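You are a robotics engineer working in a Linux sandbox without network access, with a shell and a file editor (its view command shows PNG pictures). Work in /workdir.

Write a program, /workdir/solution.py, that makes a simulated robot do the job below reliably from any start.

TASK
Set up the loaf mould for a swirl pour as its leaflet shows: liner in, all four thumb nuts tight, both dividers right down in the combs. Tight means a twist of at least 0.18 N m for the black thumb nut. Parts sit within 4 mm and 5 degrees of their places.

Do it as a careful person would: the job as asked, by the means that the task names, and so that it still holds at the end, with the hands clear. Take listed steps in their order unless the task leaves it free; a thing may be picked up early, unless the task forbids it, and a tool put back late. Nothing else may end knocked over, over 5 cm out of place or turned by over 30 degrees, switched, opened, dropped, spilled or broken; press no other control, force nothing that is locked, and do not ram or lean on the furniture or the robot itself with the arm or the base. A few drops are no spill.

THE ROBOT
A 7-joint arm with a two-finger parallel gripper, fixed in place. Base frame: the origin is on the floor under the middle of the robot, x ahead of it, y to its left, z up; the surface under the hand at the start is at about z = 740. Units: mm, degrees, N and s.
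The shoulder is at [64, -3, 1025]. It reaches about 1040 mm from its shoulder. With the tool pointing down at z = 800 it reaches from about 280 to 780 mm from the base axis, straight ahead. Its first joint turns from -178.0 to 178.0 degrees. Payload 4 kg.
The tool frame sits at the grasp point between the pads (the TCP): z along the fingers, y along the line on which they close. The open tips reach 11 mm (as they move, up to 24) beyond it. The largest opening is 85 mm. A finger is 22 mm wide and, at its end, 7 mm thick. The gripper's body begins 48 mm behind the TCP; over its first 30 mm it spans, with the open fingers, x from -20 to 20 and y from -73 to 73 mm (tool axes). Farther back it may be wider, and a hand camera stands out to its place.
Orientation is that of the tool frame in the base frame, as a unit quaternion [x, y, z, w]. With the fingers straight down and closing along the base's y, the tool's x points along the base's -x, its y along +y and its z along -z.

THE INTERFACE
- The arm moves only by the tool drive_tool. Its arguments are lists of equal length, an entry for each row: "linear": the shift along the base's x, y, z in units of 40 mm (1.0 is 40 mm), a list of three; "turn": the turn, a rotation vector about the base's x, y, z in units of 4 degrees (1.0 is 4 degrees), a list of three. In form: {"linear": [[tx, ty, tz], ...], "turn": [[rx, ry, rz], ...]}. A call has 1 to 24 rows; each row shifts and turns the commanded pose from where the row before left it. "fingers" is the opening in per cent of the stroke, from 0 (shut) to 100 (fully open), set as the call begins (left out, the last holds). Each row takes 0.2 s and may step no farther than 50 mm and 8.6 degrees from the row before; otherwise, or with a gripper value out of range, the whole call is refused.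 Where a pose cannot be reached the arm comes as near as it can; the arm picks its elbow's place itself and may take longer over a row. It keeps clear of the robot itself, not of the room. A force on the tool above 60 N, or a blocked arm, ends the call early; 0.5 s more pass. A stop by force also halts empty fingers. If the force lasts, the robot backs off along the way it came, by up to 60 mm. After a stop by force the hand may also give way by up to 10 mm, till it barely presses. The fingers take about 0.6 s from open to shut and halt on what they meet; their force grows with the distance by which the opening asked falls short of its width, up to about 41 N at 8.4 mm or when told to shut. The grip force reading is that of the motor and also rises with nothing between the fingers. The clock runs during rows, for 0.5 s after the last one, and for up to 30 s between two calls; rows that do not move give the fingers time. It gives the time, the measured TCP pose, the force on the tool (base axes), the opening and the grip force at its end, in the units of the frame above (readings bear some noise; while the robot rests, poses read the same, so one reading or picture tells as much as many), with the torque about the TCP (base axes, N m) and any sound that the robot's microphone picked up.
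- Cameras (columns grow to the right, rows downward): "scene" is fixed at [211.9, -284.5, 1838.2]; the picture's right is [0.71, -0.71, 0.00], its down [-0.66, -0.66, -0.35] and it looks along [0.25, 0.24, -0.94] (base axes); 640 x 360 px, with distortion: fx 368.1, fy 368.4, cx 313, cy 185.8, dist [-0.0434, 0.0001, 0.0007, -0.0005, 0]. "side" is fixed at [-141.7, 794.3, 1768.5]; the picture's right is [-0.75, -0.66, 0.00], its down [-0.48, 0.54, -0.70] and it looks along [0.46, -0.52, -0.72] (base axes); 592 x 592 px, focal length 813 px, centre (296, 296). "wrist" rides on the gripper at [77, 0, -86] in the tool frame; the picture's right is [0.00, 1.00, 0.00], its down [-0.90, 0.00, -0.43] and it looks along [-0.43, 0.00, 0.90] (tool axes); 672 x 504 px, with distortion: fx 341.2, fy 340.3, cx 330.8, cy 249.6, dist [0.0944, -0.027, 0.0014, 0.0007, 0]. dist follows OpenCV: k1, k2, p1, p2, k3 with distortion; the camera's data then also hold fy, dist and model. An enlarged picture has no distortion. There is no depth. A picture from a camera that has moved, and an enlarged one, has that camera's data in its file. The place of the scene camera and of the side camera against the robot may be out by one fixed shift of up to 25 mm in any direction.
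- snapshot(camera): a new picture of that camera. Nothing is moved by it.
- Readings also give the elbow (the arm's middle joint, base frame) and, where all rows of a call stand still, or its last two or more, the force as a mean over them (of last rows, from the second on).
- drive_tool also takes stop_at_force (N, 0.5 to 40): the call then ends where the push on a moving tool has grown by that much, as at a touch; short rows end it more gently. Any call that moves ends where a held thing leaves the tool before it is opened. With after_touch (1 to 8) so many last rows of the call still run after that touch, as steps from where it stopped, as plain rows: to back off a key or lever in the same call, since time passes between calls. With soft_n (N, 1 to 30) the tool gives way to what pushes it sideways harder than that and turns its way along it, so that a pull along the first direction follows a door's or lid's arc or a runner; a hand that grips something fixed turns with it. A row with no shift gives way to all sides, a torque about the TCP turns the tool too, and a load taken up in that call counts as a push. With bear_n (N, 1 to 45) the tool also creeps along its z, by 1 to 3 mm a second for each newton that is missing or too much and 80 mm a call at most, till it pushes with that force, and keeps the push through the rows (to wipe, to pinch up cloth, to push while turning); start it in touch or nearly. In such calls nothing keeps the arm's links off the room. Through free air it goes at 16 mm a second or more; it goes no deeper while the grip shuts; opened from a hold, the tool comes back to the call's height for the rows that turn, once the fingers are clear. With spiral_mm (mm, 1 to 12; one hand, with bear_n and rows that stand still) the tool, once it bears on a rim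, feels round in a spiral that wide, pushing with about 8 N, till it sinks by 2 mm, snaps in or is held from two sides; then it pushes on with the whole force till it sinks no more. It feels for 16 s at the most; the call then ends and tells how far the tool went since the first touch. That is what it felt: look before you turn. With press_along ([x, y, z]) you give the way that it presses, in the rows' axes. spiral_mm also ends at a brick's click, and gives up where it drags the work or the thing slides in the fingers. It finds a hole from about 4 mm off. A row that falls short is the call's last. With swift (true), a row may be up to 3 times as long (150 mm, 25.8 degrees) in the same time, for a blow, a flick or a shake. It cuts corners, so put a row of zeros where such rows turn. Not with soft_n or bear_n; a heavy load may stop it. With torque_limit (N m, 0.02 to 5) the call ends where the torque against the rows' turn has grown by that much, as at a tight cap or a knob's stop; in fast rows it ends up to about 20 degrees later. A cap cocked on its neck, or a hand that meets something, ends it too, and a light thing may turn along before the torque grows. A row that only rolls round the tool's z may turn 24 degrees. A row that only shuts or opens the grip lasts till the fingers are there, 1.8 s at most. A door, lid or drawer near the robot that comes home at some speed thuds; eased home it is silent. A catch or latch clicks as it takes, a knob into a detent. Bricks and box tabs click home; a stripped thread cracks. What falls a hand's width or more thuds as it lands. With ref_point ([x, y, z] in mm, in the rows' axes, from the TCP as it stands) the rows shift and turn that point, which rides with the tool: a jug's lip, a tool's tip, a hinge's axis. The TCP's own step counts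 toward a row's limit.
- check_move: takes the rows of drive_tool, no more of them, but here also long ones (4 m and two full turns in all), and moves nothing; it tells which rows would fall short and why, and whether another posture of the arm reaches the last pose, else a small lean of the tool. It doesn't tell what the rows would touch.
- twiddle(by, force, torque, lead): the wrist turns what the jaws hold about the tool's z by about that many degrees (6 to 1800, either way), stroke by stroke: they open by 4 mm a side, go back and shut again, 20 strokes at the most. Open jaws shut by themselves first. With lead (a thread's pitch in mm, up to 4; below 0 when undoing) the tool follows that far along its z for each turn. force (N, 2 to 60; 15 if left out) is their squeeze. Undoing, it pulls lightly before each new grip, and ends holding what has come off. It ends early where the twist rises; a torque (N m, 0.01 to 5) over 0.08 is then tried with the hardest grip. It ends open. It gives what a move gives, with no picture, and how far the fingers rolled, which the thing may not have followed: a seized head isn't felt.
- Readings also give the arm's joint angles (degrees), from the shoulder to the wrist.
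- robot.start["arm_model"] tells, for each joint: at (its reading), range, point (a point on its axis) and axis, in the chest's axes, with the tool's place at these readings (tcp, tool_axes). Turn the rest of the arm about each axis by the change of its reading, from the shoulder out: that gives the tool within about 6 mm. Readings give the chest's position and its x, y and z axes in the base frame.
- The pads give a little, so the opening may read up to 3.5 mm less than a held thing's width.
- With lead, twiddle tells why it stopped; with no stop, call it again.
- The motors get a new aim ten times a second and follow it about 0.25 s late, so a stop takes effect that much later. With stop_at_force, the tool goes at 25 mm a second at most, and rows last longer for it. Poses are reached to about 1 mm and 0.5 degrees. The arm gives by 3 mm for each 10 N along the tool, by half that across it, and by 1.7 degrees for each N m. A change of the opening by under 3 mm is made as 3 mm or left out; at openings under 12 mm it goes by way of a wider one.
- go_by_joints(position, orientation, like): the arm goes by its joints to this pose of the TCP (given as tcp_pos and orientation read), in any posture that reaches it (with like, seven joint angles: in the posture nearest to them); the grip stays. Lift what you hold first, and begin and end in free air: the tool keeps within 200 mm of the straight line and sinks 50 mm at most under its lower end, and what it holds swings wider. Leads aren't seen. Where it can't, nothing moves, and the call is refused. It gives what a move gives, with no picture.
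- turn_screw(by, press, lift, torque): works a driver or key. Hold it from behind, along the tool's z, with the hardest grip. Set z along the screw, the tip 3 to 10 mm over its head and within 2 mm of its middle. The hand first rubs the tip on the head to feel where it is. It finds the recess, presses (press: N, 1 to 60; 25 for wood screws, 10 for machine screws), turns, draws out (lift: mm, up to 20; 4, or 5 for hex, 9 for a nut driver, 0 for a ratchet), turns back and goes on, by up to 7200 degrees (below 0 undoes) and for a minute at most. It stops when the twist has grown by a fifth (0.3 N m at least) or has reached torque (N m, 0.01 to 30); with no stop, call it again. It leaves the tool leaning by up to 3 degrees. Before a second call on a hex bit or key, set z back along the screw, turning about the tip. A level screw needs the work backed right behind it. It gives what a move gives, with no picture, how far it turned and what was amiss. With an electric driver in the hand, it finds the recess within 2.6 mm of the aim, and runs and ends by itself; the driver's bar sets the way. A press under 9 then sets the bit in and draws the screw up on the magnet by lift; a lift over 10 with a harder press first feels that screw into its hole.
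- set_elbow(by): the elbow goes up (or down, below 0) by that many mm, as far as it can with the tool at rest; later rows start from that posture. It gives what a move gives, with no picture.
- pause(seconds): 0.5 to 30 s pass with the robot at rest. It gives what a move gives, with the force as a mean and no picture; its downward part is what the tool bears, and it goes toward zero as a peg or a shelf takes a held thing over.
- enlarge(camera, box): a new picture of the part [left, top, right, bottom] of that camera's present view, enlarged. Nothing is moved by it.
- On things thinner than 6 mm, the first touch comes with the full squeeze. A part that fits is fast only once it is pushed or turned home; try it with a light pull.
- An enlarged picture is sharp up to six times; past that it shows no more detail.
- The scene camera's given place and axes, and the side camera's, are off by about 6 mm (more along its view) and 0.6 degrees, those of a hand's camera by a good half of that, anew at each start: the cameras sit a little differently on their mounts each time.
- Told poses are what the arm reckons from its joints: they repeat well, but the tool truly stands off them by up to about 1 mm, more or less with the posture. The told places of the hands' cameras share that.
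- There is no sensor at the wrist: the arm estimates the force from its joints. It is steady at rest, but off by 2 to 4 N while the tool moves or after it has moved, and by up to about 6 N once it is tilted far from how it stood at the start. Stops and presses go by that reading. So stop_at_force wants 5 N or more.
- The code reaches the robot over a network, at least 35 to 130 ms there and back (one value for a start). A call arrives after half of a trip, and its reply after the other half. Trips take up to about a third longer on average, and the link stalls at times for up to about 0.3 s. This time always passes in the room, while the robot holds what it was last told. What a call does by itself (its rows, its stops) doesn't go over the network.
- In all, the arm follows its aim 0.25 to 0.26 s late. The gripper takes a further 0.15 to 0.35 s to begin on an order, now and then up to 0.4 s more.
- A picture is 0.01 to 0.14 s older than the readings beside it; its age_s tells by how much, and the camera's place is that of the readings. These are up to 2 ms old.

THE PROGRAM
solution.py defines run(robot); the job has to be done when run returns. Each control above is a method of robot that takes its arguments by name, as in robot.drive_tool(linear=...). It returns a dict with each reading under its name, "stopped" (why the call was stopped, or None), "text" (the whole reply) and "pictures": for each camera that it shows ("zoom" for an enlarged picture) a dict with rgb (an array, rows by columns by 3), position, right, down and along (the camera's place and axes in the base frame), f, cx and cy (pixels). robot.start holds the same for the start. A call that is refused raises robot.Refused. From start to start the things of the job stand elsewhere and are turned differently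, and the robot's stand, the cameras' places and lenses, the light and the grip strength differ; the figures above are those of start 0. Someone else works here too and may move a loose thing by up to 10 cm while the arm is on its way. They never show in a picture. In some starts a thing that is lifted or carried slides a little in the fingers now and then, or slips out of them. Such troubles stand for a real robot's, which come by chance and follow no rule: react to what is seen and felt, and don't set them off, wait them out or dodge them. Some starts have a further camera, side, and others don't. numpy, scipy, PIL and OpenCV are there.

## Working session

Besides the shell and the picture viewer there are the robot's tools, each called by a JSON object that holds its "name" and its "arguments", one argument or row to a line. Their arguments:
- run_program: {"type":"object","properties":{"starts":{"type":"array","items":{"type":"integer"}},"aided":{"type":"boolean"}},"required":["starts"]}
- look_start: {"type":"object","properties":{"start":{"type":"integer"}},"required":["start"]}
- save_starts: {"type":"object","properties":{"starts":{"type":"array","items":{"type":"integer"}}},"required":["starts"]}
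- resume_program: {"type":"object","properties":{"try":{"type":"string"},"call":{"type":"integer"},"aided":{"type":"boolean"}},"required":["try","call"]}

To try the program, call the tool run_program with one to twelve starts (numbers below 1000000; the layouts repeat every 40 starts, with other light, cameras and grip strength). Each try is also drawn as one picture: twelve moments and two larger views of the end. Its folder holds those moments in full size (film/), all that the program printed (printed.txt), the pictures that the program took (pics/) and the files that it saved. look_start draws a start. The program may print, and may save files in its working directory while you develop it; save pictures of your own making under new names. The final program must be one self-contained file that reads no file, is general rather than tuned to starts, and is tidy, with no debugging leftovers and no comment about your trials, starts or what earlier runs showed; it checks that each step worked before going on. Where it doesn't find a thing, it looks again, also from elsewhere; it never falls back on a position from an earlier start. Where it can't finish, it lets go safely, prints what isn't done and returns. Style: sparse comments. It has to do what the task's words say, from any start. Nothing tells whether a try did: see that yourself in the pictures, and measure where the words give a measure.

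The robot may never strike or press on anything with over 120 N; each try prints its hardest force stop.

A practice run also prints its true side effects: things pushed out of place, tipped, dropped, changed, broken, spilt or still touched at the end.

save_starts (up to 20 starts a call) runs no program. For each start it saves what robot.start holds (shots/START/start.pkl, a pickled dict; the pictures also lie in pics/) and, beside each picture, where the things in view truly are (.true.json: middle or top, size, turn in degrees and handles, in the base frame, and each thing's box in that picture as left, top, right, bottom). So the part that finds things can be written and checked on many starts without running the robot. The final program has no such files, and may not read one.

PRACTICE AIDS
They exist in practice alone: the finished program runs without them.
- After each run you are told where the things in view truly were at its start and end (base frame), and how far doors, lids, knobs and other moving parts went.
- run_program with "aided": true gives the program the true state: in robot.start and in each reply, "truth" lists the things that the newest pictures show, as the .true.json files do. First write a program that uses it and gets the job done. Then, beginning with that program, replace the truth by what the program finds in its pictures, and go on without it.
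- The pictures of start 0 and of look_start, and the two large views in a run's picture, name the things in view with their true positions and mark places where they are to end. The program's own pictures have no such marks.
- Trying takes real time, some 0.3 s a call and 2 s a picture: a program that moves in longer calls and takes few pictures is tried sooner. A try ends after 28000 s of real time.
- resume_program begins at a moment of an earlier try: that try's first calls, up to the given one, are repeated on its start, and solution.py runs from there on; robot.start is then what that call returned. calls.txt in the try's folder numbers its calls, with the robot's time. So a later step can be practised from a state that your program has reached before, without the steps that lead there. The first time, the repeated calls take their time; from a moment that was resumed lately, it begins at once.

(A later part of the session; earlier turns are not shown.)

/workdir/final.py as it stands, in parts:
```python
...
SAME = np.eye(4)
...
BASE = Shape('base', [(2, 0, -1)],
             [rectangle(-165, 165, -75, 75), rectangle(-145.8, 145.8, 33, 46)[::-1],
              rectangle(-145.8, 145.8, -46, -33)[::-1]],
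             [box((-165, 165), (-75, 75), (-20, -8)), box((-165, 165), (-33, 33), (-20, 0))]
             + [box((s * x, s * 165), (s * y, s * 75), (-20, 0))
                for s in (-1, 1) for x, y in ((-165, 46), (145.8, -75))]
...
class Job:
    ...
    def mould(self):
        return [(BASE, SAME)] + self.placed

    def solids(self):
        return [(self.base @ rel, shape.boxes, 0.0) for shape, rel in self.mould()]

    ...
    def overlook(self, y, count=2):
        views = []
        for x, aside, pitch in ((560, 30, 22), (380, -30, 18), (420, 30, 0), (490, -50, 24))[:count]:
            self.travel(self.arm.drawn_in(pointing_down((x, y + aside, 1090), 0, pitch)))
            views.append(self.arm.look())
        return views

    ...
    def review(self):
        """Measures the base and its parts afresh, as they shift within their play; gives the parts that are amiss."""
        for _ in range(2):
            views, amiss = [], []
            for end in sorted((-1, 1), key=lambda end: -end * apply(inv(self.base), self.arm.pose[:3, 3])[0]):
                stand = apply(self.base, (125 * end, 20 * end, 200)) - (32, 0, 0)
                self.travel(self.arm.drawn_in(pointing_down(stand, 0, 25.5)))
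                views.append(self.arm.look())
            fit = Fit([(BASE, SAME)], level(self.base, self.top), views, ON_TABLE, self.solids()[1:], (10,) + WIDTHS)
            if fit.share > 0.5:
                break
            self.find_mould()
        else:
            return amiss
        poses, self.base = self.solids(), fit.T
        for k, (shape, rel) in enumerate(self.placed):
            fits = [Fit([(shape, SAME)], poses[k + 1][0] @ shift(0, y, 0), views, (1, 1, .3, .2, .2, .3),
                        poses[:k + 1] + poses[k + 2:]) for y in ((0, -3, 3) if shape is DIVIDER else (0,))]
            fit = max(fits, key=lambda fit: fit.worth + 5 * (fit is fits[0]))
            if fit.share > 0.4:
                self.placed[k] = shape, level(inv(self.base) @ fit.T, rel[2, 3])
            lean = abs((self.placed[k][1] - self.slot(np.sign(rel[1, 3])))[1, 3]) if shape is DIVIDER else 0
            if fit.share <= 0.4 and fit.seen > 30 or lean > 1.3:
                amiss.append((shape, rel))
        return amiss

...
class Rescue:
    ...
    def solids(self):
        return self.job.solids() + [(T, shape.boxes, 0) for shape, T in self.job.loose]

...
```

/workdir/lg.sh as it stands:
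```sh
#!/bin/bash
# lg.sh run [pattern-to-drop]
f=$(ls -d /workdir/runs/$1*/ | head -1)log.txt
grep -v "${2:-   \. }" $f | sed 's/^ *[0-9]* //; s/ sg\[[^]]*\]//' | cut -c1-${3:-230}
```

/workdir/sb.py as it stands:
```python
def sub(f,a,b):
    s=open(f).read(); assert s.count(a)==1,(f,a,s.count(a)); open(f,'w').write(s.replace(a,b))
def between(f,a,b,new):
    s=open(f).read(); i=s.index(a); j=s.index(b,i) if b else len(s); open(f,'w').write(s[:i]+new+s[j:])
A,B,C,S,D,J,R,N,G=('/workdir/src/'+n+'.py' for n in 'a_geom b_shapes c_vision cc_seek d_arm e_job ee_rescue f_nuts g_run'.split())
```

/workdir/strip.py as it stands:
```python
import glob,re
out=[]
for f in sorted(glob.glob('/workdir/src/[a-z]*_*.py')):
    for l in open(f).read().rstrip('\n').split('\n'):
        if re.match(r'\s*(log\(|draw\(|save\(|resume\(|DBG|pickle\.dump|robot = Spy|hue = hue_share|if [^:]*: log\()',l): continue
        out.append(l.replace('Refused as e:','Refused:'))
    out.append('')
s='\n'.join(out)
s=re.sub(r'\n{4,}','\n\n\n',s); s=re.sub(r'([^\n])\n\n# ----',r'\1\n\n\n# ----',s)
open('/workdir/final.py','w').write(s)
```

```bash
cd /workdir; ./lg.sh 042_start137 | sed -n '/SAVE done5/,/#285/p' | grep -E "again|review|NUDGE|SAVE" | head -20; ./lg.sh 042_start132 NOTHING 200 | sed -n '/#9[0-9] /,/#108 /p' | sed 's/ M [-0-9. ]* g/ g/; s/ j [-0-9 ]*//' | head -30
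```

```text
#250 SAVE done5 250
#257 review [-1.02  0.15 -0.38][ 0.01 -0.05 -0.01] 0.84/159 
#257   again long wall [ 1.34 -0.03  0.48] 0.98/87  [42]
#257   again long wall [ 2.34 -1.29  0.36] 0.10/72  [-29]
#257   again short wall [0.8  0.2  0.44] 1.00/23  [12]
#257   again short wall [1.36 0.79 0.25] 1.00/19  [10]
#257   again liner [0.75 0.16 0.14] 0.94/247  [110]
#257 NUDGE
#270 review [ 0.07  0.02 -0.24][ 0. -0. -0.] 0.97/159 
#270   again long wall [ 0.02 -0.09  0.2 ] 0.96/84  [39]
#270   again long wall [ 1.14 -0.3   0.14] 1.00/75  [38]
#270   again short wall [0.15 0.02 0.23] 0.86/21  [8]
#270   again short wall [-0.09 -0.68  0.21] 0.92/25  [10]
#270   again liner [-0.02 -0.02 -0.13] 0.94/247  [108]
#284 SAVE held5 284
#302 SAVE done6 302
#309 review [ 0.39  0.21 -0.38][0.08 0.01 0.07] 0.99/152 
#309   again long wall [-0.08 -0.18  0.42] 0.99/69  [34]
#309   again long wall [-0.06  0.33  0.24] 1.00/62  [31]
#309   again short wall [-0.39  0.03  0.37] 0.00/0  [0]
#90    . drive 1 [0. 0. 0.] {'fingers': 29.411764705882355} t 162.4 p 519.3 440.8 902.3 F 1.0 -1.9 -0.3 g 24.7 0.1
#91    . drive 3 [ -0.09  -0.82 -70.06] {'stop_at_force': 10} t 165.9 p 519.3 439.7 831.9 F 0.8 0.3 -0.9 g 24.7 0.0
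#92    . drive 1 [0. 0. 0.] {'fingers': 0.0} t 167.1 p 519.3 439.5 831.9 F 0.7 0.3 -0.9 g 12.0 43.8
#93    . drive 3 [ 0.  0. 30.] {} t 168.3 p 518.9 439.6 862.3 F -0.2 -0.8 -3.0 g 12.0 43.9
#93 SAVE held1 93
#94    . drive 17 [  14.03 -372.32   95.74] {} t 172.3 p 533.6 68.2 957.3 F -1.0 -0.8 -2.5 g 12.0 43.6
#96   mould [ 0.11 -0.03  0.15][ 0.02 -0.01  0.03] 0.74/136
#97    . drive 1 [21.41 -1.16 -0.14] {} t 174.6 p 554.4 66.9 957.1 F 0.8 -1.2 -2.3 g 12.0 43.7
#98    . drive 20 [  0.4    0.27 -78.67] {'stop_at_force': 8} t 179.2 p 555.1 66.6 879.5 F 0.9 -0.2 -2.9 g 12.0 44.3
#99    . drive 12 [ -0.05   0.73 -48.27] {'stop_at_force': 8} t 182.3 p 554.7 67.5 840.9 F 0.0 -2.5 -1.0 g 12.0 43.9stopped in row 12: the force on the tool 
#99 ledge -0.3264096236343903
#100    . drive 1 [ 0.35 -0.16  6.  ] {} t 183.2 p 554.9 67.0 846.8 F 0.3 -1.4 -3.1 g 12.0 43.6
#101    . drive 1 [-21.85   0.17   0.11] {'stop_at_force': 12} t 184.7 p 533.0 67.7 847.1 F 2.2 -1.3 -2.5 g 12.0 43.8
#103 size long wall grip [-44.04  -0.25  -3.87][  -0.     -0.   -179.85] 0.85/33 
#103   mould [-0.02  0.36 -0.02][-0.01 -0.01 -0.16] 0.96/80
#103 REL [-1.57  0.77 14.24][-0.14 -0.06  0.34]
#104    . drive 1 [-0.51 -1.57 -2.2 ] {} t 187.0 p 533.3 65.9 844.1 F 0.7 -1.9 -3.1 g 12.0 44.0
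#105    . drive 4 [ -0.51   0.03 -13.4 ] {'stop_at_force': 8} t 188.5 p 532.6 65.9 839.4 F 2.3 -1.6 -1.4 g 12.0 44.0stopped in row 4: the force on the tool c
#105 height 6.82862337643202
#106    . drive 3 [0. 0. 0.] {'bear_n': 12, 'press_along': [0, 0, -1], 'spiral_mm': 3} t 205.7 p 534.1 65.0 838.7 F 1.0 -5.0 4.1 g 12.5 44.4the tool went sinc
#106 height spiral 6.188546823010384
#106 ASKEW
#107    . drive 20 [ 11.86 311.14 130.49] {} t 210.4 p 543.4 378.7 964.8 F -1.3 -1.4 -3.5 g 12.0 44.3
#108    . drive 3 [-23.88  60.27   1.3 ] {} t 211.7 p 519.9 438.7 966.5 F 1.1 -1.6 -2.7 g 12.0 44.0
```

```bash
cd /workdir; python3 - <<'E'
from sb import *
sub(J,"""        else:
            return amiss
        poses, self.base = self.solids(), fit.T
""","""        else:
            return [(BASE, SAME)]
        poses, self.base, amiss = self.solids(), fit.T, []
""")
sub(J,"            views, amiss = [], []\n","            views = []\n")
E
python3 strip.py; cp final.py solution.py; cp final.py final_v1.py; python3 -m py_compile solution.py; ls resume.pkl 2>/dev/null; tail -24 solution.py
```

```text
            job.placed.append((NUT, nut))


# ---------------------------------------------------------------- the leaflet's steps

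def run(robot):
    job = Job(robot)
    nuts = Nuts(job)
    steps = [('finding the base', job.survey),
             ('first long wall', lambda: job.long_wall(-1)), ('second long wall', lambda: job.long_wall(1)),
             ('first short wall', lambda: job.short_wall(-1)), ('second short wall', lambda: job.short_wall(1)),
             ('liner', job.liner),
             ('first comb', lambda: job.comb(-1)), ('second comb', lambda: job.comb(1)),
             ('first two thumb nuts', lambda: nuts.clamp(-1)), ('last two thumb nuts', lambda: nuts.clamp(1)),
             ('first divider', lambda: job.divider(-1)), ('second divider', lambda: job.divider(1))]
    try:
        while steps:
            steps[0][1]()
            steps.pop(0)
            amiss = job.true_up() if job.placed else []
        print(f'Not seen in place at the end: {", ".join(amiss)}.' if amiss else 'The mould is set up.')
    except (Trouble, robot.Refused) as trouble:
        print(f'Stopped: {trouble}. Not done: {", ".join(name for name, _ in steps)}.')
    job.withdraw()
```

{"name": "run_program", "arguments": {
  "starts": [205,207,222,223,230,233,237,239]
}}

```text
start 205: the program ran to its end; ended at 840 s after 534 calls; force stops 0; side effects: none; picture: runs/043_start205/film.png
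truly, at the start (base frame, mm): grooved mould base middle [572.0, -130.0, 798.0], turned -90.0 degrees; purple mould liner middle [552.0, -375.0, 787.0], turned -90.0 degrees; long mould wall middle [526.0, 275.0, 789.0], turned 0.0 degrees; short mould wall middle [463.0, 81.0, 785.0], turned -90.0 degrees; red comb clamp middle [469.0, -473.0, 758.0], turned -90.0 degrees; swirl divider middle [527.0, 179.0, 801.0], turned 0.0 degrees; long mould wall middle [526.0, 225.0, 789.0], turned 0.0 degrees; short mould wall middle [593.0, 82.0, 785.0], turned -90.0 degrees; red comb clamp middle [635.0, -473.0, 758.0], turned -90.0 degrees; swirl divider middle [527.0, 133.0, 801.0], turned 0.0 degrees; black thumb nut middle [447.0, -547.0, 758.0], turned 0.0 degrees; black thumb nut middle [509.0, -559.0, 758.0], turned 80.0 degrees; black thumb nut middle [565.0, -554.0, 758.0], turned -111.0 degrees; black thumb nut middle [612.0, -568.0, 758.0], turned -6.0 degrees; slotted parts board middle [527.0, 177.0, 753.0], turned -90.0 degrees
truly, at the end (base frame, mm): grooved mould base middle [572.0, -143.0, 798.0], turned -90.0 degrees; purple mould liner middle [573.0, -142.0, 796.0], turned 180.0 degrees; long mould wall middle [533.0, -143.0, 790.0], turned -90.0 degrees; short mould wall middle [572.0, -266.0, 794.0], turned -90.0 degrees; red comb clamp middle [573.0, -265.0, 836.0], turned 90.0 degrees; swirl divider middle [527.0, 179.0, 801.0], turned 0.0 degrees; long mould wall middle [612.0, -143.0, 790.0], turned 90.0 degrees; short mould wall middle [573.0, -19.0, 794.0], turned -90.0 degrees; red comb clamp middle [576.0, 50.0, 759.0], turned 89.0 degrees; swirl divider middle [527.0, 134.0, 801.0], turned 0.0 degrees; black thumb nut middle [447.0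, -547.0, 758.0], turned 0.0 degrees; black thumb nut middle [509.0, -559.0, 758.0], turned 80.0 degrees; black thumb nut middle [565.0, -554.0, 758.0], turned -111.0 degrees; black thumb nut middle [612.0, -568.0, 758.0], turned -6.0 degrees; slotted parts board middle [527.0, 177.0, 753.0], turned -90.0 degrees; loaf mould leaflet middle [881.0, 115.0, 873.0], turned -87.0 degrees
Stopped: the comb lies where the hand cannot take it. Not done: second comb, first two thumb nuts, last two thumb nuts, first divider, second divider.

start 207: the program ran to its end; ended at 1861 s after 754 calls; force stops 0; side effects: none; picture: runs/043_start207/film.png
truly, at the start (base frame, mm): grooved mould base middle [530.0, 16.0, 798.0], turned -90.0 degrees; purple mould liner middle [584.0, -236.0, 787.0], turned -95.0 degrees; long mould wall middle [577.0, 446.0, 789.0], turned -1.0 degrees; short mould wall middle [509.0, 254.0, 785.0], turned -91.0 degrees; red comb clamp middle [492.0, -325.0, 758.0], turned -95.0 degrees; swirl divider middle [575.0, 350.0, 801.0], turned -1.0 degrees; long mould wall middle [576.0, 396.0, 789.0], turned -1.0 degrees; short mould wall middle [639.0, 252.0, 785.0], turned -91.0 degrees; red comb clamp middle [658.0, -341.0, 758.0], turned -95.0 degrees; swirl divider middle [575.0, 305.0, 801.0], turned -1.0 degrees; black thumb nut middle [414.0, -401.0, 758.0], turned -158.0 degrees; black thumb nut middle [520.0, -400.0, 758.0], turned 178.0 degrees; black thumb nut middle [577.0, -415.0, 758.0], turned -24.0 degrees; black thumb nut middle [652.0, -419.0, 758.0], turned -17.0 degrees; slotted parts board middle [575.0, 348.0, 753.0], turned -91.0 degrees
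truly, at the end (base frame, mm): grooved mould base middle [530.0, 16.0, 798.0], turned -90.0 degrees; purple mould liner middle [531.0, 17.0, 796.0], turned 0.0 degrees; long mould wall middle [490.0, 15.0, 790.0], turned -90.0 degrees; short mould wall middle [528.0, -109.0, 794.0], turned -91.0 degrees; red comb clamp middle [529.0, -105.0, 836.0], turned 90.0 degrees; swirl divider middle [521.0, 17.0, 814.0], turned 89.0 degrees; long mould wall middle [569.0, 15.0, 790.0], turned 90.0 degrees; short mould wall middle [530.0, 139.0, 794.0], turned -90.0 degrees; red comb clamp middle [532.0, 136.0, 836.0], turned -90.0 degrees; swirl divider middle [541.0, 16.0, 814.0], turned 89.0 degrees; black thumb nut middle [473.0, 152.0, 850.0], turned -116.0 degrees; black thumb nut middle [589.0, 151.0, 850.0], turned 152.0 degrees; black thumb nut middle [470.0, -119.0, 850.0], turned -23.0 degrees; black thumb nut middle [586.0, -120.0, 850.0], turned -95.0 degrees; fittings board middle [577.0, -311.0, 745.0], turned -95.0 degrees; carton leaflet middle [891.0, -200.0, 873.0], turned -90.0 degrees
The mould is set up.

start 222: the program ran to its end; ended at 1985 s after 846 calls; force stops 0; side effects: none; picture: runs/043_start222/film.png
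truly, at the start (base frame, mm): grooved mould base middle [534.0, -120.0, 798.0], turned -93.0 degrees; purple mould liner middle [541.0, -365.0, 787.0], turned -89.0 degrees; long mould wall middle [523.0, 304.0, 789.0], turned 5.0 degrees; short mould wall middle [474.0, 107.0, 785.0], turned -85.0 degrees; red comb clamp middle [460.0, -464.0, 758.0], turned -89.0 degrees; swirl divider middle [530.0, 208.0, 801.0], turned 5.0 degrees; long mould wall middle [527.0, 254.0, 789.0], turned 5.0 degrees; short mould wall middle [603.0, 117.0, 785.0], turned -85.0 degrees; red comb clamp middle [675.0, -542.0, 758.0], turned 179.0 degrees; swirl divider middle [534.0, 163.0, 801.0], turned 5.0 degrees; black thumb nut middle [401.0, -565.0, 758.0], turned -139.0 degrees; black thumb nut middle [487.0, -528.0, 758.0], turned -45.0 degrees; black thumb nut middle [563.0, -524.0, 758.0], turned 21.0 degrees; black thumb nut middle [614.0, -530.0, 758.0], turned -11.0 degrees; fittings board middle [543.0, -440.0, 745.0], turned -89.0 degrees
truly, at the end (base frame, mm): grooved mould base middle [533.0, -120.0, 798.0], turned -93.0 degrees; purple mould liner middle [534.0, -121.0, 796.0], turned 178.0 degrees; long mould wall middle [494.0, -118.0, 790.0], turned -93.0 degrees; short mould wall middle [528.0, -243.0, 794.0], turned -93.0 degrees; red comb clamp middle [527.0, -241.0, 836.0], turned 87.0 degrees; swirl divider middle [523.0, -121.0, 814.0], turned -93.0 degrees; long mould wall middle [573.0, -121.0, 790.0], turned 88.0 degrees; short mould wall middle [539.0, 4.0, 794.0], turned -93.0 degrees; red comb clamp middle [539.0, 0.0, 836.0], turned -93.0 degrees; swirl divider middle [543.0, -122.0, 814.0], turned -93.0 degrees; black thumb nut middle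 [469.0, -253.0, 850.0], turned -113.0 degrees; black thumb nut middle [482.0, 18.0, 850.0], turned -33.0 degrees; black thumb nut middle [597.0, 13.0, 850.0], turned 26.0 degrees; black thumb nut middle [585.0, -258.0, 850.0], turned -54.0 degrees; slotted parts board middle [531.0, 207.0, 753.0], turned -85.0 degrees
The mould is set up.

start 223: the program ran to its end; ended at 1901 s after 828 calls; force stops 0; side effects: none; picture: runs/043_start223/film.png
truly, at the start (base frame, mm): grooved mould base middle [522.0, -180.0, 798.0], turned -90.0 degrees; purple mould liner middle [513.0, -422.0, 787.0], turned -93.0 degrees; long mould wall middle [525.0, 252.0, 789.0], turned 9.0 degrees; short mould wall middle [490.0, 51.0, 785.0], turned -81.0 degrees; red comb clamp middle [423.0, -517.0, 758.0], turned 70.0 degrees; swirl divider middle [540.0, 157.0, 801.0], turned 9.0 degrees; long mould wall middle [533.0, 202.0, 789.0], turned 9.0 degrees; short mould wall middle [619.0, 71.0, 785.0], turned -81.0 degrees; red comb clamp middle [590.0, -524.0, 758.0], turned -93.0 degrees; swirl divider middle [547.0, 112.0, 801.0], turned 9.0 degrees; black thumb nut middle [398.0, -587.0, 758.0], turned -3.0 degrees; black thumb nut middle [468.0, -591.0, 758.0], turned -3.0 degrees; black thumb nut middle [538.0, -595.0, 758.0], turned -3.0 degrees; black thumb nut middle [586.0, -608.0, 758.0], turned -34.0 degrees; fittings board middle [509.0, -497.0, 745.0], turned -93.0 degrees
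truly, at the end (base frame, mm): grooved mould base middle [521.0, -180.0, 798.0], turned -90.0 degrees; purple mould liner middle [522.0, -181.0, 796.0], turned 180.0 degrees; long mould wall middle [482.0, -181.0, 790.0], turned -90.0 degrees; short mould wall middle [520.0, -304.0, 794.0], turned -90.0 degrees; red comb clamp middle [522.0, -301.0, 836.0], turned 90.0 degrees; swirl divider middle [531.0, -180.0, 814.0], turned -90.0 degrees; long mould wall middle [561.0, -180.0, 790.0], turned 90.0 degrees; short mould wall middle [521.0, -57.0, 794.0], turned -90.0 degrees; red comb clamp middle [522.0, -59.0, 836.0], turned -90.0 degrees; swirl divider middle [512.0, -181.0, 814.0], turned -90.0 degrees; black thumb nut middle [579.0, -315.0, 850.0], turned -88.0 degrees; black thumb nut middle [463.0, -315.0, 850.0], turned -24.0 degrees; black thumb nut middle [463.0, -44.0, 850.0], turned 9.0 degrees; black thumb nut middle [579.0, -44.0, 850.0], turned -71.0 degrees; slotted parts board middle [540.0, 155.0, 753.0], turned -81.0 degrees; loaf mould leaflet middle [841.0, 40.0, 873.0], turned -90.0 degrees
The mould is set up.

start 230: the program ran to its end; ended at 1889 s after 773 calls; force stops 0; side effects: none; picture: runs/043_start230/film.png
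truly, at the start (base frame, mm): grooved mould base middle [451.0, -76.0, 798.0], turned -93.0 degrees; purple mould liner middle [503.0, -310.0, 787.0], turned -94.0 degrees; long mould wall middle [505.0, 353.0, 789.0], turned -7.0 degrees; short mould wall middle [417.0, 169.0, 785.0], turned -97.0 degrees; red comb clamp middle [347.0, -423.0, 758.0], turned -88.0 degrees; swirl divider middle [493.0, 257.0, 801.0], turned -7.0 degrees; long mould wall middle [499.0, 303.0, 789.0], turned -7.0 degrees; short mould wall middle [546.0, 153.0, 785.0], turned -97.0 degrees; red comb clamp middle [513.0, -417.0, 758.0], turned -88.0 degrees; swirl divider middle [488.0, 213.0, 801.0], turned -7.0 degrees; black thumb nut middle [335.0, -490.0, 758.0], turned 177.0 degrees; black thumb nut middle [395.0, -533.0, 750.0], turned -76.0 degrees; black thumb nut middle [460.0, -530.0, 752.0], turned 134.0 degrees; black thumb nut middle [538.0, -490.0, 758.0], turned 2.0 degrees; carton leaflet middle [791.0, -300.0, 873.0], turned -90.0 degrees; loaf mould leaflet middle [790.0, 209.0, 873.0], turned -91.0 degrees
truly, at the end (base frame, mm): grooved mould base middle [449.0, -76.0, 798.0], turned -93.0 degrees; purple mould liner middle [448.0, -77.0, 796.0], turned 177.0 degrees; long mould wall middle [409.0, -75.0, 790.0], turned -93.0 degrees; short mould wall middle [442.0, -200.0, 794.0], turned -93.0 degrees; red comb clamp middle [443.0, -197.0, 836.0], turned 87.0 degrees; swirl divider middle [439.0, -76.0, 814.0], turned -93.0 degrees; long mould wall middle [488.0, -78.0, 790.0], turned 87.0 degrees; short mould wall middle [455.0, 47.0, 794.0], turned -92.0 degrees; red comb clamp middle [454.0, 45.0, 836.0], turned -92.0 degrees; swirl divider middle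 [459.0, -76.0, 814.0], turned -93.0 degrees; black thumb nut middle [397.0, 62.0, 850.0], turned -154.0 degrees; black thumb nut middle [500.0, -214.0, 850.0], turned -103.0 degrees; black thumb nut middle [513.0, 56.0, 850.0], turned 17.0 degrees; black thumb nut middle [384.0, -209.0, 850.0], turned -32.0 degrees; slotted parts board middle [493.0, 257.0, 753.0], turned -97.0 degrees; loaf mould leaflet middle [790.0, 209.0, 873.0], turned -91.0 degrees
The mould is set up.

start 233: the program ran to its end; ended at 1849 s after 747 calls; force stops 0; side effects: none; picture: runs/043_start233/film.png
truly, at the start (base frame, mm): grooved mould base middle [471.0, -87.0, 798.0], turned -89.0 degrees; purple mould liner middle [439.0, -329.0, 787.0], turned -88.0 degrees; long mould wall middle [475.0, 330.0, 789.0], turned 3.0 degrees; short mould wall middle [419.0, 134.0, 785.0], turned -87.0 degrees; red comb clamp middle [359.0, -429.0, 758.0], turned -88.0 degrees; swirl divider middle [479.0, 234.0, 801.0], turned 3.0 degrees; long mould wall middle [477.0, 280.0, 789.0], turned 3.0 degrees; short mould wall middle [549.0, 140.0, 785.0], turned -87.0 degrees; red comb clamp middle [525.0, -423.0, 758.0], turned -88.0 degrees; swirl divider middle [481.0, 189.0, 801.0], turned 3.0 degrees; black thumb nut middle [316.0, -527.0, 758.0], turned -134.0 degrees; black thumb nut middle [395.0, -519.0, 758.0], turned -20.0 degrees; black thumb nut middle [477.0, -491.0, 758.0], turned 125.0 degrees; black thumb nut middle [564.0, -506.0, 758.0], turned 138.0 degrees; carton leaflet middle [791.0, -300.0, 873.0], turned -90.0 degrees; fittings board middle [442.0, -404.0, 745.0], turned -88.0 degrees
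truly, at the end (base frame, mm): grooved mould base middle [470.0, -87.0, 798.0], turned -89.0 degrees; purple mould liner middle [471.0, -88.0, 796.0], turned -179.0 degrees; long mould wall middle [430.0, -88.0, 790.0], turned -89.0 degrees; short mould wall middle [471.0, -211.0, 794.0], turned -89.0 degrees; red comb clamp middle [472.0, -208.0, 836.0], turned 91.0 degrees; swirl divider middle [459.0, -88.0, 814.0], turned -89.0 degrees; long mould wall middle [509.0, -87.0, 790.0], turned 91.0 degrees; short mould wall middle [468.0, 36.0, 794.0], turned -89.0 degrees; red comb clamp middle [468.0, 33.0, 836.0], turned -89.0 degrees; swirl divider middle [480.0, -88.0, 814.0], turned -89.0 degrees; black thumb nut middle [410.0, 47.0, 850.0], turned -84.0 degrees; black thumb nut middle [526.0, 49.0, 850.0], turned -20.0 degrees; black thumb nut middle [414.0, -224.0, 850.0], turned 96.0 degrees; black thumb nut middle [530.0, -222.0, 850.0], turned 66.0 degrees; slotted parts board middle [479.0, 232.0, 753.0], turned -87.0 degrees; loaf mould leaflet middle [792.0, 161.0, 873.0], turned -88.0 degrees
The mould is set up.

start 237: the program ran to its end; ended at 2095 s after 897 calls; force stops 0; side effects: none; picture: runs/043_start237/film.png
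truly, at the start (base frame, mm): grooved mould base middle [569.0, -68.0, 798.0], turned -90.0 degrees; purple mould liner middle [545.0, -322.0, 787.0], turned -87.0 degrees; long mould wall middle [597.0, 340.0, 789.0], turned 0.0 degrees; short mould wall middle [533.0, 147.0, 785.0], turned -90.0 degrees; red comb clamp middle [467.0, -423.0, 758.0], turned -87.0 degrees; swirl divider middle [598.0, 244.0, 801.0], turned 0.0 degrees; long mould wall middle [598.0, 290.0, 789.0], turned 0.0 degrees; short mould wall middle [663.0, 147.0, 785.0], turned -90.0 degrees; red comb clamp middle [633.0, -415.0, 758.0], turned -87.0 degrees; swirl divider middle [598.0, 199.0, 801.0], turned 0.0 degrees; black thumb nut middle [408.0, -508.0, 758.0], turned -121.0 degrees; black thumb nut middle [540.0, -532.0, 750.0], turned -46.0 degrees; black thumb nut middle [604.0, -489.0, 758.0], turned 103.0 degrees; black thumb nut middle [677.0, -506.0, 758.0], turned -24.0 degrees; fittings board middle [549.0, -397.0, 745.0], turned -87.0 degrees
truly, at the end (base frame, mm): grooved mould base middle [569.0, -67.0, 798.0], turned -90.0 degrees; purple mould liner middle [571.0, -69.0, 796.0], turned -180.0 degrees; long mould wall middle [530.0, -68.0, 790.0], turned -90.0 degrees; short mould wall middle [570.0, -191.0, 794.0], turned -90.0 degrees; red comb clamp middle [570.0, -188.0, 836.0], turned 91.0 degrees; swirl divider middle [559.0, -69.0, 814.0], turned -89.0 degrees; long mould wall middle [609.0, -67.0, 790.0], turned 90.0 degrees; short mould wall middle [568.0, 56.0, 794.0], turned -90.0 degrees; red comb clamp middle [568.0, 53.0, 836.0], turned -89.0 degrees; swirl divider middle [579.0, -69.0, 814.0], turned -90.0 degrees; black thumb nut middle [510.0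, 68.0, 850.0], turned -77.0 degrees; black thumb nut middle [628.0, -203.0, 850.0], turned -99.0 degrees; black thumb nut middle [626.0, 68.0, 850.0], turned 55.0 degrees; black thumb nut middle [512.0, -203.0, 850.0], turned -24.0 degrees; slotted parts board middle [598.0, 238.0, 753.0], turned -90.0 degrees; loaf mould leaflet middle [890.0, 146.0, 873.0], turned -92.0 degrees
The mould is set up.

start 239: the program ran to its end; ended at 1999 s after 776 calls; force stops 0; side effects: none; picture: runs/043_start239/film.png
truly, at the start (base frame, mm): grooved mould base middle [435.0, 44.0, 798.0], turned -91.0 degrees; purple mould liner middle [452.0, -225.0, 787.0], turned -90.0 degrees; long mould wall middle [490.0, 459.0, 789.0], turned 2.0 degrees; short mould wall middle [433.0, 263.0, 785.0], turned -88.0 degrees; red comb clamp middle [369.0, -323.0, 758.0], turned -90.0 degrees; swirl divider middle [494.0, 363.0, 801.0], turned 2.0 degrees; long mould wall middle [492.0, 409.0, 789.0], turned 2.0 degrees; short mould wall middle [563.0, 269.0, 785.0], turned -88.0 degrees; red comb clamp middle [535.0, -323.0, 758.0], turned -90.0 degrees; swirl divider middle [496.0, 318.0, 801.0], turned 2.0 degrees; black thumb nut middle [325.0, -435.0, 750.0], turned 144.0 degrees; black thumb nut middle [427.0, -410.0, 758.0], turned 100.0 degrees; black thumb nut middle [509.0, -435.0, 750.0], turned -148.0 degrees; black thumb nut middle [557.0, -397.0, 758.0], turned 0.0 degrees; fittings board middle [452.0, -300.0, 745.0], turned -90.0 degrees; carton leaflet middle [791.0, -200.0, 873.0], turned -90.0 degrees
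truly, at the end (base frame, mm): grooved mould base middle [434.0, 44.0, 798.0], turned -91.0 degrees; purple mould liner middle [432.0, 44.0, 796.0], turned -1.0 degrees; long mould wall middle [394.0, 44.0, 790.0], turned -91.0 degrees; short mould wall middle [431.0, -81.0, 794.0], turned -91.0 degrees; red comb clamp middle [432.0, -76.0, 836.0], turned 89.0 degrees; swirl divider middle [424.0, 45.0, 814.0], turned 89.0 degrees; long mould wall middle [473.0, 42.0, 790.0], turned 89.0 degrees; short mould wall middle [436.0, 167.0, 794.0], turned -91.0 degrees; red comb clamp middle [436.0, 164.0, 836.0], turned -91.0 degrees; swirl divider middle [444.0, 44.0, 814.0], turned 89.0 degrees; black thumb nut middle [488.0, -93.0, 850.0], turned 150.0 degrees; black thumb nut middle [379.0, 180.0, 850.0], turned 155.0 degrees; black thumb nut middle [372.0, -90.0, 850.0], turned -87.0 degrees; black thumb nut middle [495.0, 178.0, 850.0], turned -45.0 degrees; fittings board middle [452.0, -300.0, 745.0], turned -90.0 degrees; carton leaflet middle [791.0, -200.0, 873.0], turned -90.0 degrees
The mould is set up.
```

```bash
cd /workdir; ls runs/043_start205 runs/043_start205/film; wc -l runs/043_start205/calls.txt; ls runs/043_start205/pics/*.png | wc -l; awk '{printf "%s:%s:%s ", $1,$2,substr($4,1,2)}' runs/043_start205/calls.txt | tr ' ' '\n' | sed -n '290,534p' | tr '\n' ' '
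```

```text
runs/043_start205:
calls.txt
film
film.png
pics
printed.txt
solution.py

runs/043_start205/film:
00_0s.png
01_27s.png
02_77s.png
03_103s.png
04_148s.png
05_192s.png
06_268s.png
07_333s.png
08_471s.png
09_581s.png
10_772s.png
11_840s.png
534 runs/043_start205/calls.txt
128
290:438.5:dr 291:439.2:dr 292:440.3:pa 293:440.4:sn 294:442.4:dr 295:443.1:dr 296:444.2:pa 297:444.2:sn 298:445.8:dr 299:446.6:dr 300:447.7:pa 301:447.7:sn 302:458.0:dr 303:460.5:dr 304:462.6:go 305:464.0:dr 306:464.7:dr 307:465.5:dr 308:466.6:pa 309:466.6:sn 310:468.4:dr 311:469.5:pa 312:469.5:sn 313:471.1:dr 314:472.1:pa 315:472.2:sn 316:473.6:dr 317:476.6:dr 318:478.3:dr 319:479.4:dr 320:484.8:dr 321:489.4:dr 322:490.8:dr 323:491.5:dr 324:492.6:pa 325:492.7:sn 326:495.6:dr 327:496.6:pa 328:496.7:sn 329:498.2:dr 330:500.6:dr 331:501.7:dr 332:502.9:dr 333:504.3:dr 334:505.3:pa 335:505.4:sn 336:507.7:dr 337:508.8:pa 338:508.9:sn 339:510.7:dr 340:514.0:go 341:515.1:pa 342:515.1:sn 343:518.4:go 344:519.4:pa 345:519.5:sn 346:522.9:go 347:524.0:pa 348:524.0:sn 349:525.9:go 350:527.0:pa 351:527.0:sn 352:531.7:go 353:532.9:dr 354:534.0:pa 355:534.0:sn 356:535.2:dr 357:538.7:dr 358:540.4:dr 359:542.4:dr 360:546.2:dr 361:547.3:pa 362:547.3:sn 363:550.3:dr 364:551.4:pa 365:551.4:sn 366:553.0:dr 367:555.0:dr 368:557.6:pa 369:559.9:dr 370:562.6:dr 371:563.4:dr 372:564.5:pa 373:564.5:sn 374:566.6:dr 375:567.4:dr 376:568.5:pa 377:568.5:sn 378:570.3:dr 379:572.0:go 380:572.8:dr 381:573.9:pa 382:573.9:sn 383:575.9:dr 384:576.7:dr 385:577.8:pa 386:577.8:sn 387:580.5:dr 388:581.3:dr 389:582.4:pa 390:582.5:sn 391:584.4:dr 392:585.2:dr 393:586.3:pa 394:586.4:sn 395:609.1:dr 396:609.9:dr 397:610.6:dr 398:611.5:dr 399:612.6:pa 400:612.7:sn 401:613.9:dr 402:614.9:pa 403:615.0:sn 404:615.8:dr 405:616.8:pa 406:616.9:sn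 407:618.4:dr 408:621.3:dr 409:623.0:dr 410:625.0:dr 411:625.9:dr 412:626.7:dr 413:627.8:pa 414:627.8:sn 415:631.0:dr 416:632.0:pa 417:632.1:sn 418:633.9:dr 419:635.2:dr 420:642.6:dr 421:659.8:dr 422:661.4:dr 423:662.6:dr 424:663.9:dr 425:665.0:pa 426:665.1:sn 427:667.4:dr 428:668.5:pa 429:668.5:sn 430:670.4:dr 431:673.2:dr 432:674.0:dr 433:675.1:pa 434:675.2:sn 435:677.5:dr 436:678.3:dr 437:679.4:pa 438:679.5:sn 439:682.0:dr 440:683.6:go 441:684.4:dr 442:685.5:pa 443:685.5:sn 444:687.5:dr 445:689.2:go 446:690.0:dr 447:691.0:pa 448:691.1:sn 449:693.1:dr 450:693.8:dr 451:694.9:pa 452:695.0:sn 453:697.0:dr 454:697.7:dr 455:698.8:pa 456:698.8:sn 457:717.7:dr 458:721.5:dr 459:722.2:dr 460:723.3:pa 461:723.4:sn 462:725.1:dr 463:725.9:dr 464:727.0:pa 465:727.0:sn 466:729.0:dr 467:729.8:dr 468:730.9:pa 469:731.0:sn 470:733.1:dr 471:734.0:dr 472:735.1:pa 473:735.1:sn 474:737.0:dr 475:737.8:dr 476:738.8:pa 477:738.9:sn 478:740.6:dr 479:741.4:dr 480:742.4:pa 481:742.5:sn 482:754.0:dr 483:756.8:dr 484:757.5:dr 485:758.6:pa 486:758.6:sn 487:760.6:dr 488:761.4:dr 489:762.5:pa 490:762.5:sn 491:764.3:dr 492:766.3:go 493:767.0:dr 494:768.1:pa 495:768.2:sn 496:770.3:dr 497:771.1:dr 498:772.1:pa 499:772.2:sn 500:775.0:dr 501:775.7:dr 502:776.8:pa 503:776.9:sn 504:778.8:dr 505:779.6:dr 506:780.7:pa 507:780.7:sn 508:790.0:dr 509:794.5:dr 510:795.3:dr 511:796.4:pa 512:796.4:sn 513:799.2:dr 514:800.0:dr 515:801.1:pa 516:801.2:sn 517:803.2:dr 518:804.0:dr 519:805.0:pa 520:805.1:sn 521:807.7:dr 522:808.5:dr 523:809.5:pa 524:809.6:sn 525:811.4:dr 526:812.9:go 527:813.7:dr 528:814.7:pa 529:814.8:sn 530:816.9:dr 531:817.7:dr 532:818.8:pa 533:818.8:sn 534:839.6:dr 
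```

View /workdir/runs/043_start205/film.png

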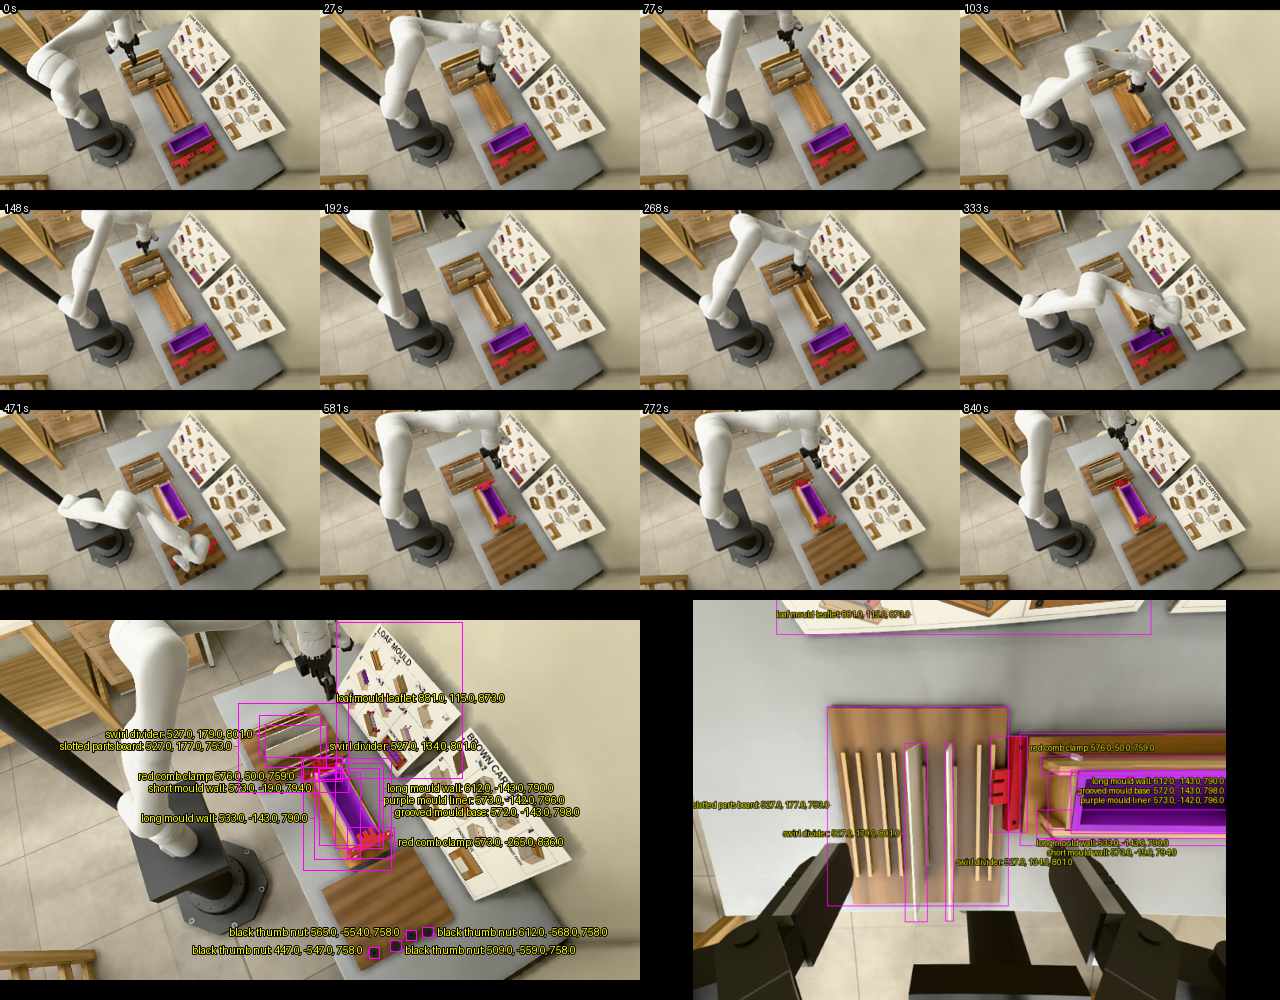

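```bash
cd /workdir && ls && cmp solution.py final_v1.py && wc -l solution.py src/*.py && ls runs | tail -20
```

```text
__pycache__
cal.py
chk.py
dev.py
e1.py
e10.py
e11.py
e12.py
e13.py
e14.py
e15.py
e16.py
e17.py
e18.py
e19.py
e2.py
e20.py
e21.py
e22.py
e3.py
e4.py
e5.py
e6.py
e7.py
e8.py
e9.py
ev.sh
final.py
final_v1.py
geo1.py
ld.py
lg.sh
mk.sh
mont.py
old3
old4
old5
old6
old7
old8
pics
plot.py
rl.sh
runs
sb.py
shots
solution.py
src
st.py
start0
strip.py
t1.py
t10.py
t11.py
t12.py
t13.py
t14.py
t15.py
t16.py
t17.py
t18.py
t19.py
t2.py
t20.py
t21.py
t22.py
t23.py
t24.py
t3.py
t4.py
t5.py
t6.py
t7.py
t8.py
t9.py
tru.py
v
vt.py
xlib.py
  1902 solution.py
   100 src/a_geom.py
   157 src/b_shapes.py
   320 src/c_vision.py
   137 src/cc_seek.py
   154 src/d_arm.py
   497 src/e_job.py
   280 src/ee_rescue.py
   292 src/f_nuts.py
    26 src/g_run.py
  3865 total
038_start121
039_start121
040_start121
041_start121
042_start132
042_start134
042_start135
042_start137
042_start138
042_start139
042_start140
042_start155
043_start205
043_start207
043_start222
043_start223
043_start230
043_start233
043_start237
043_start239
```

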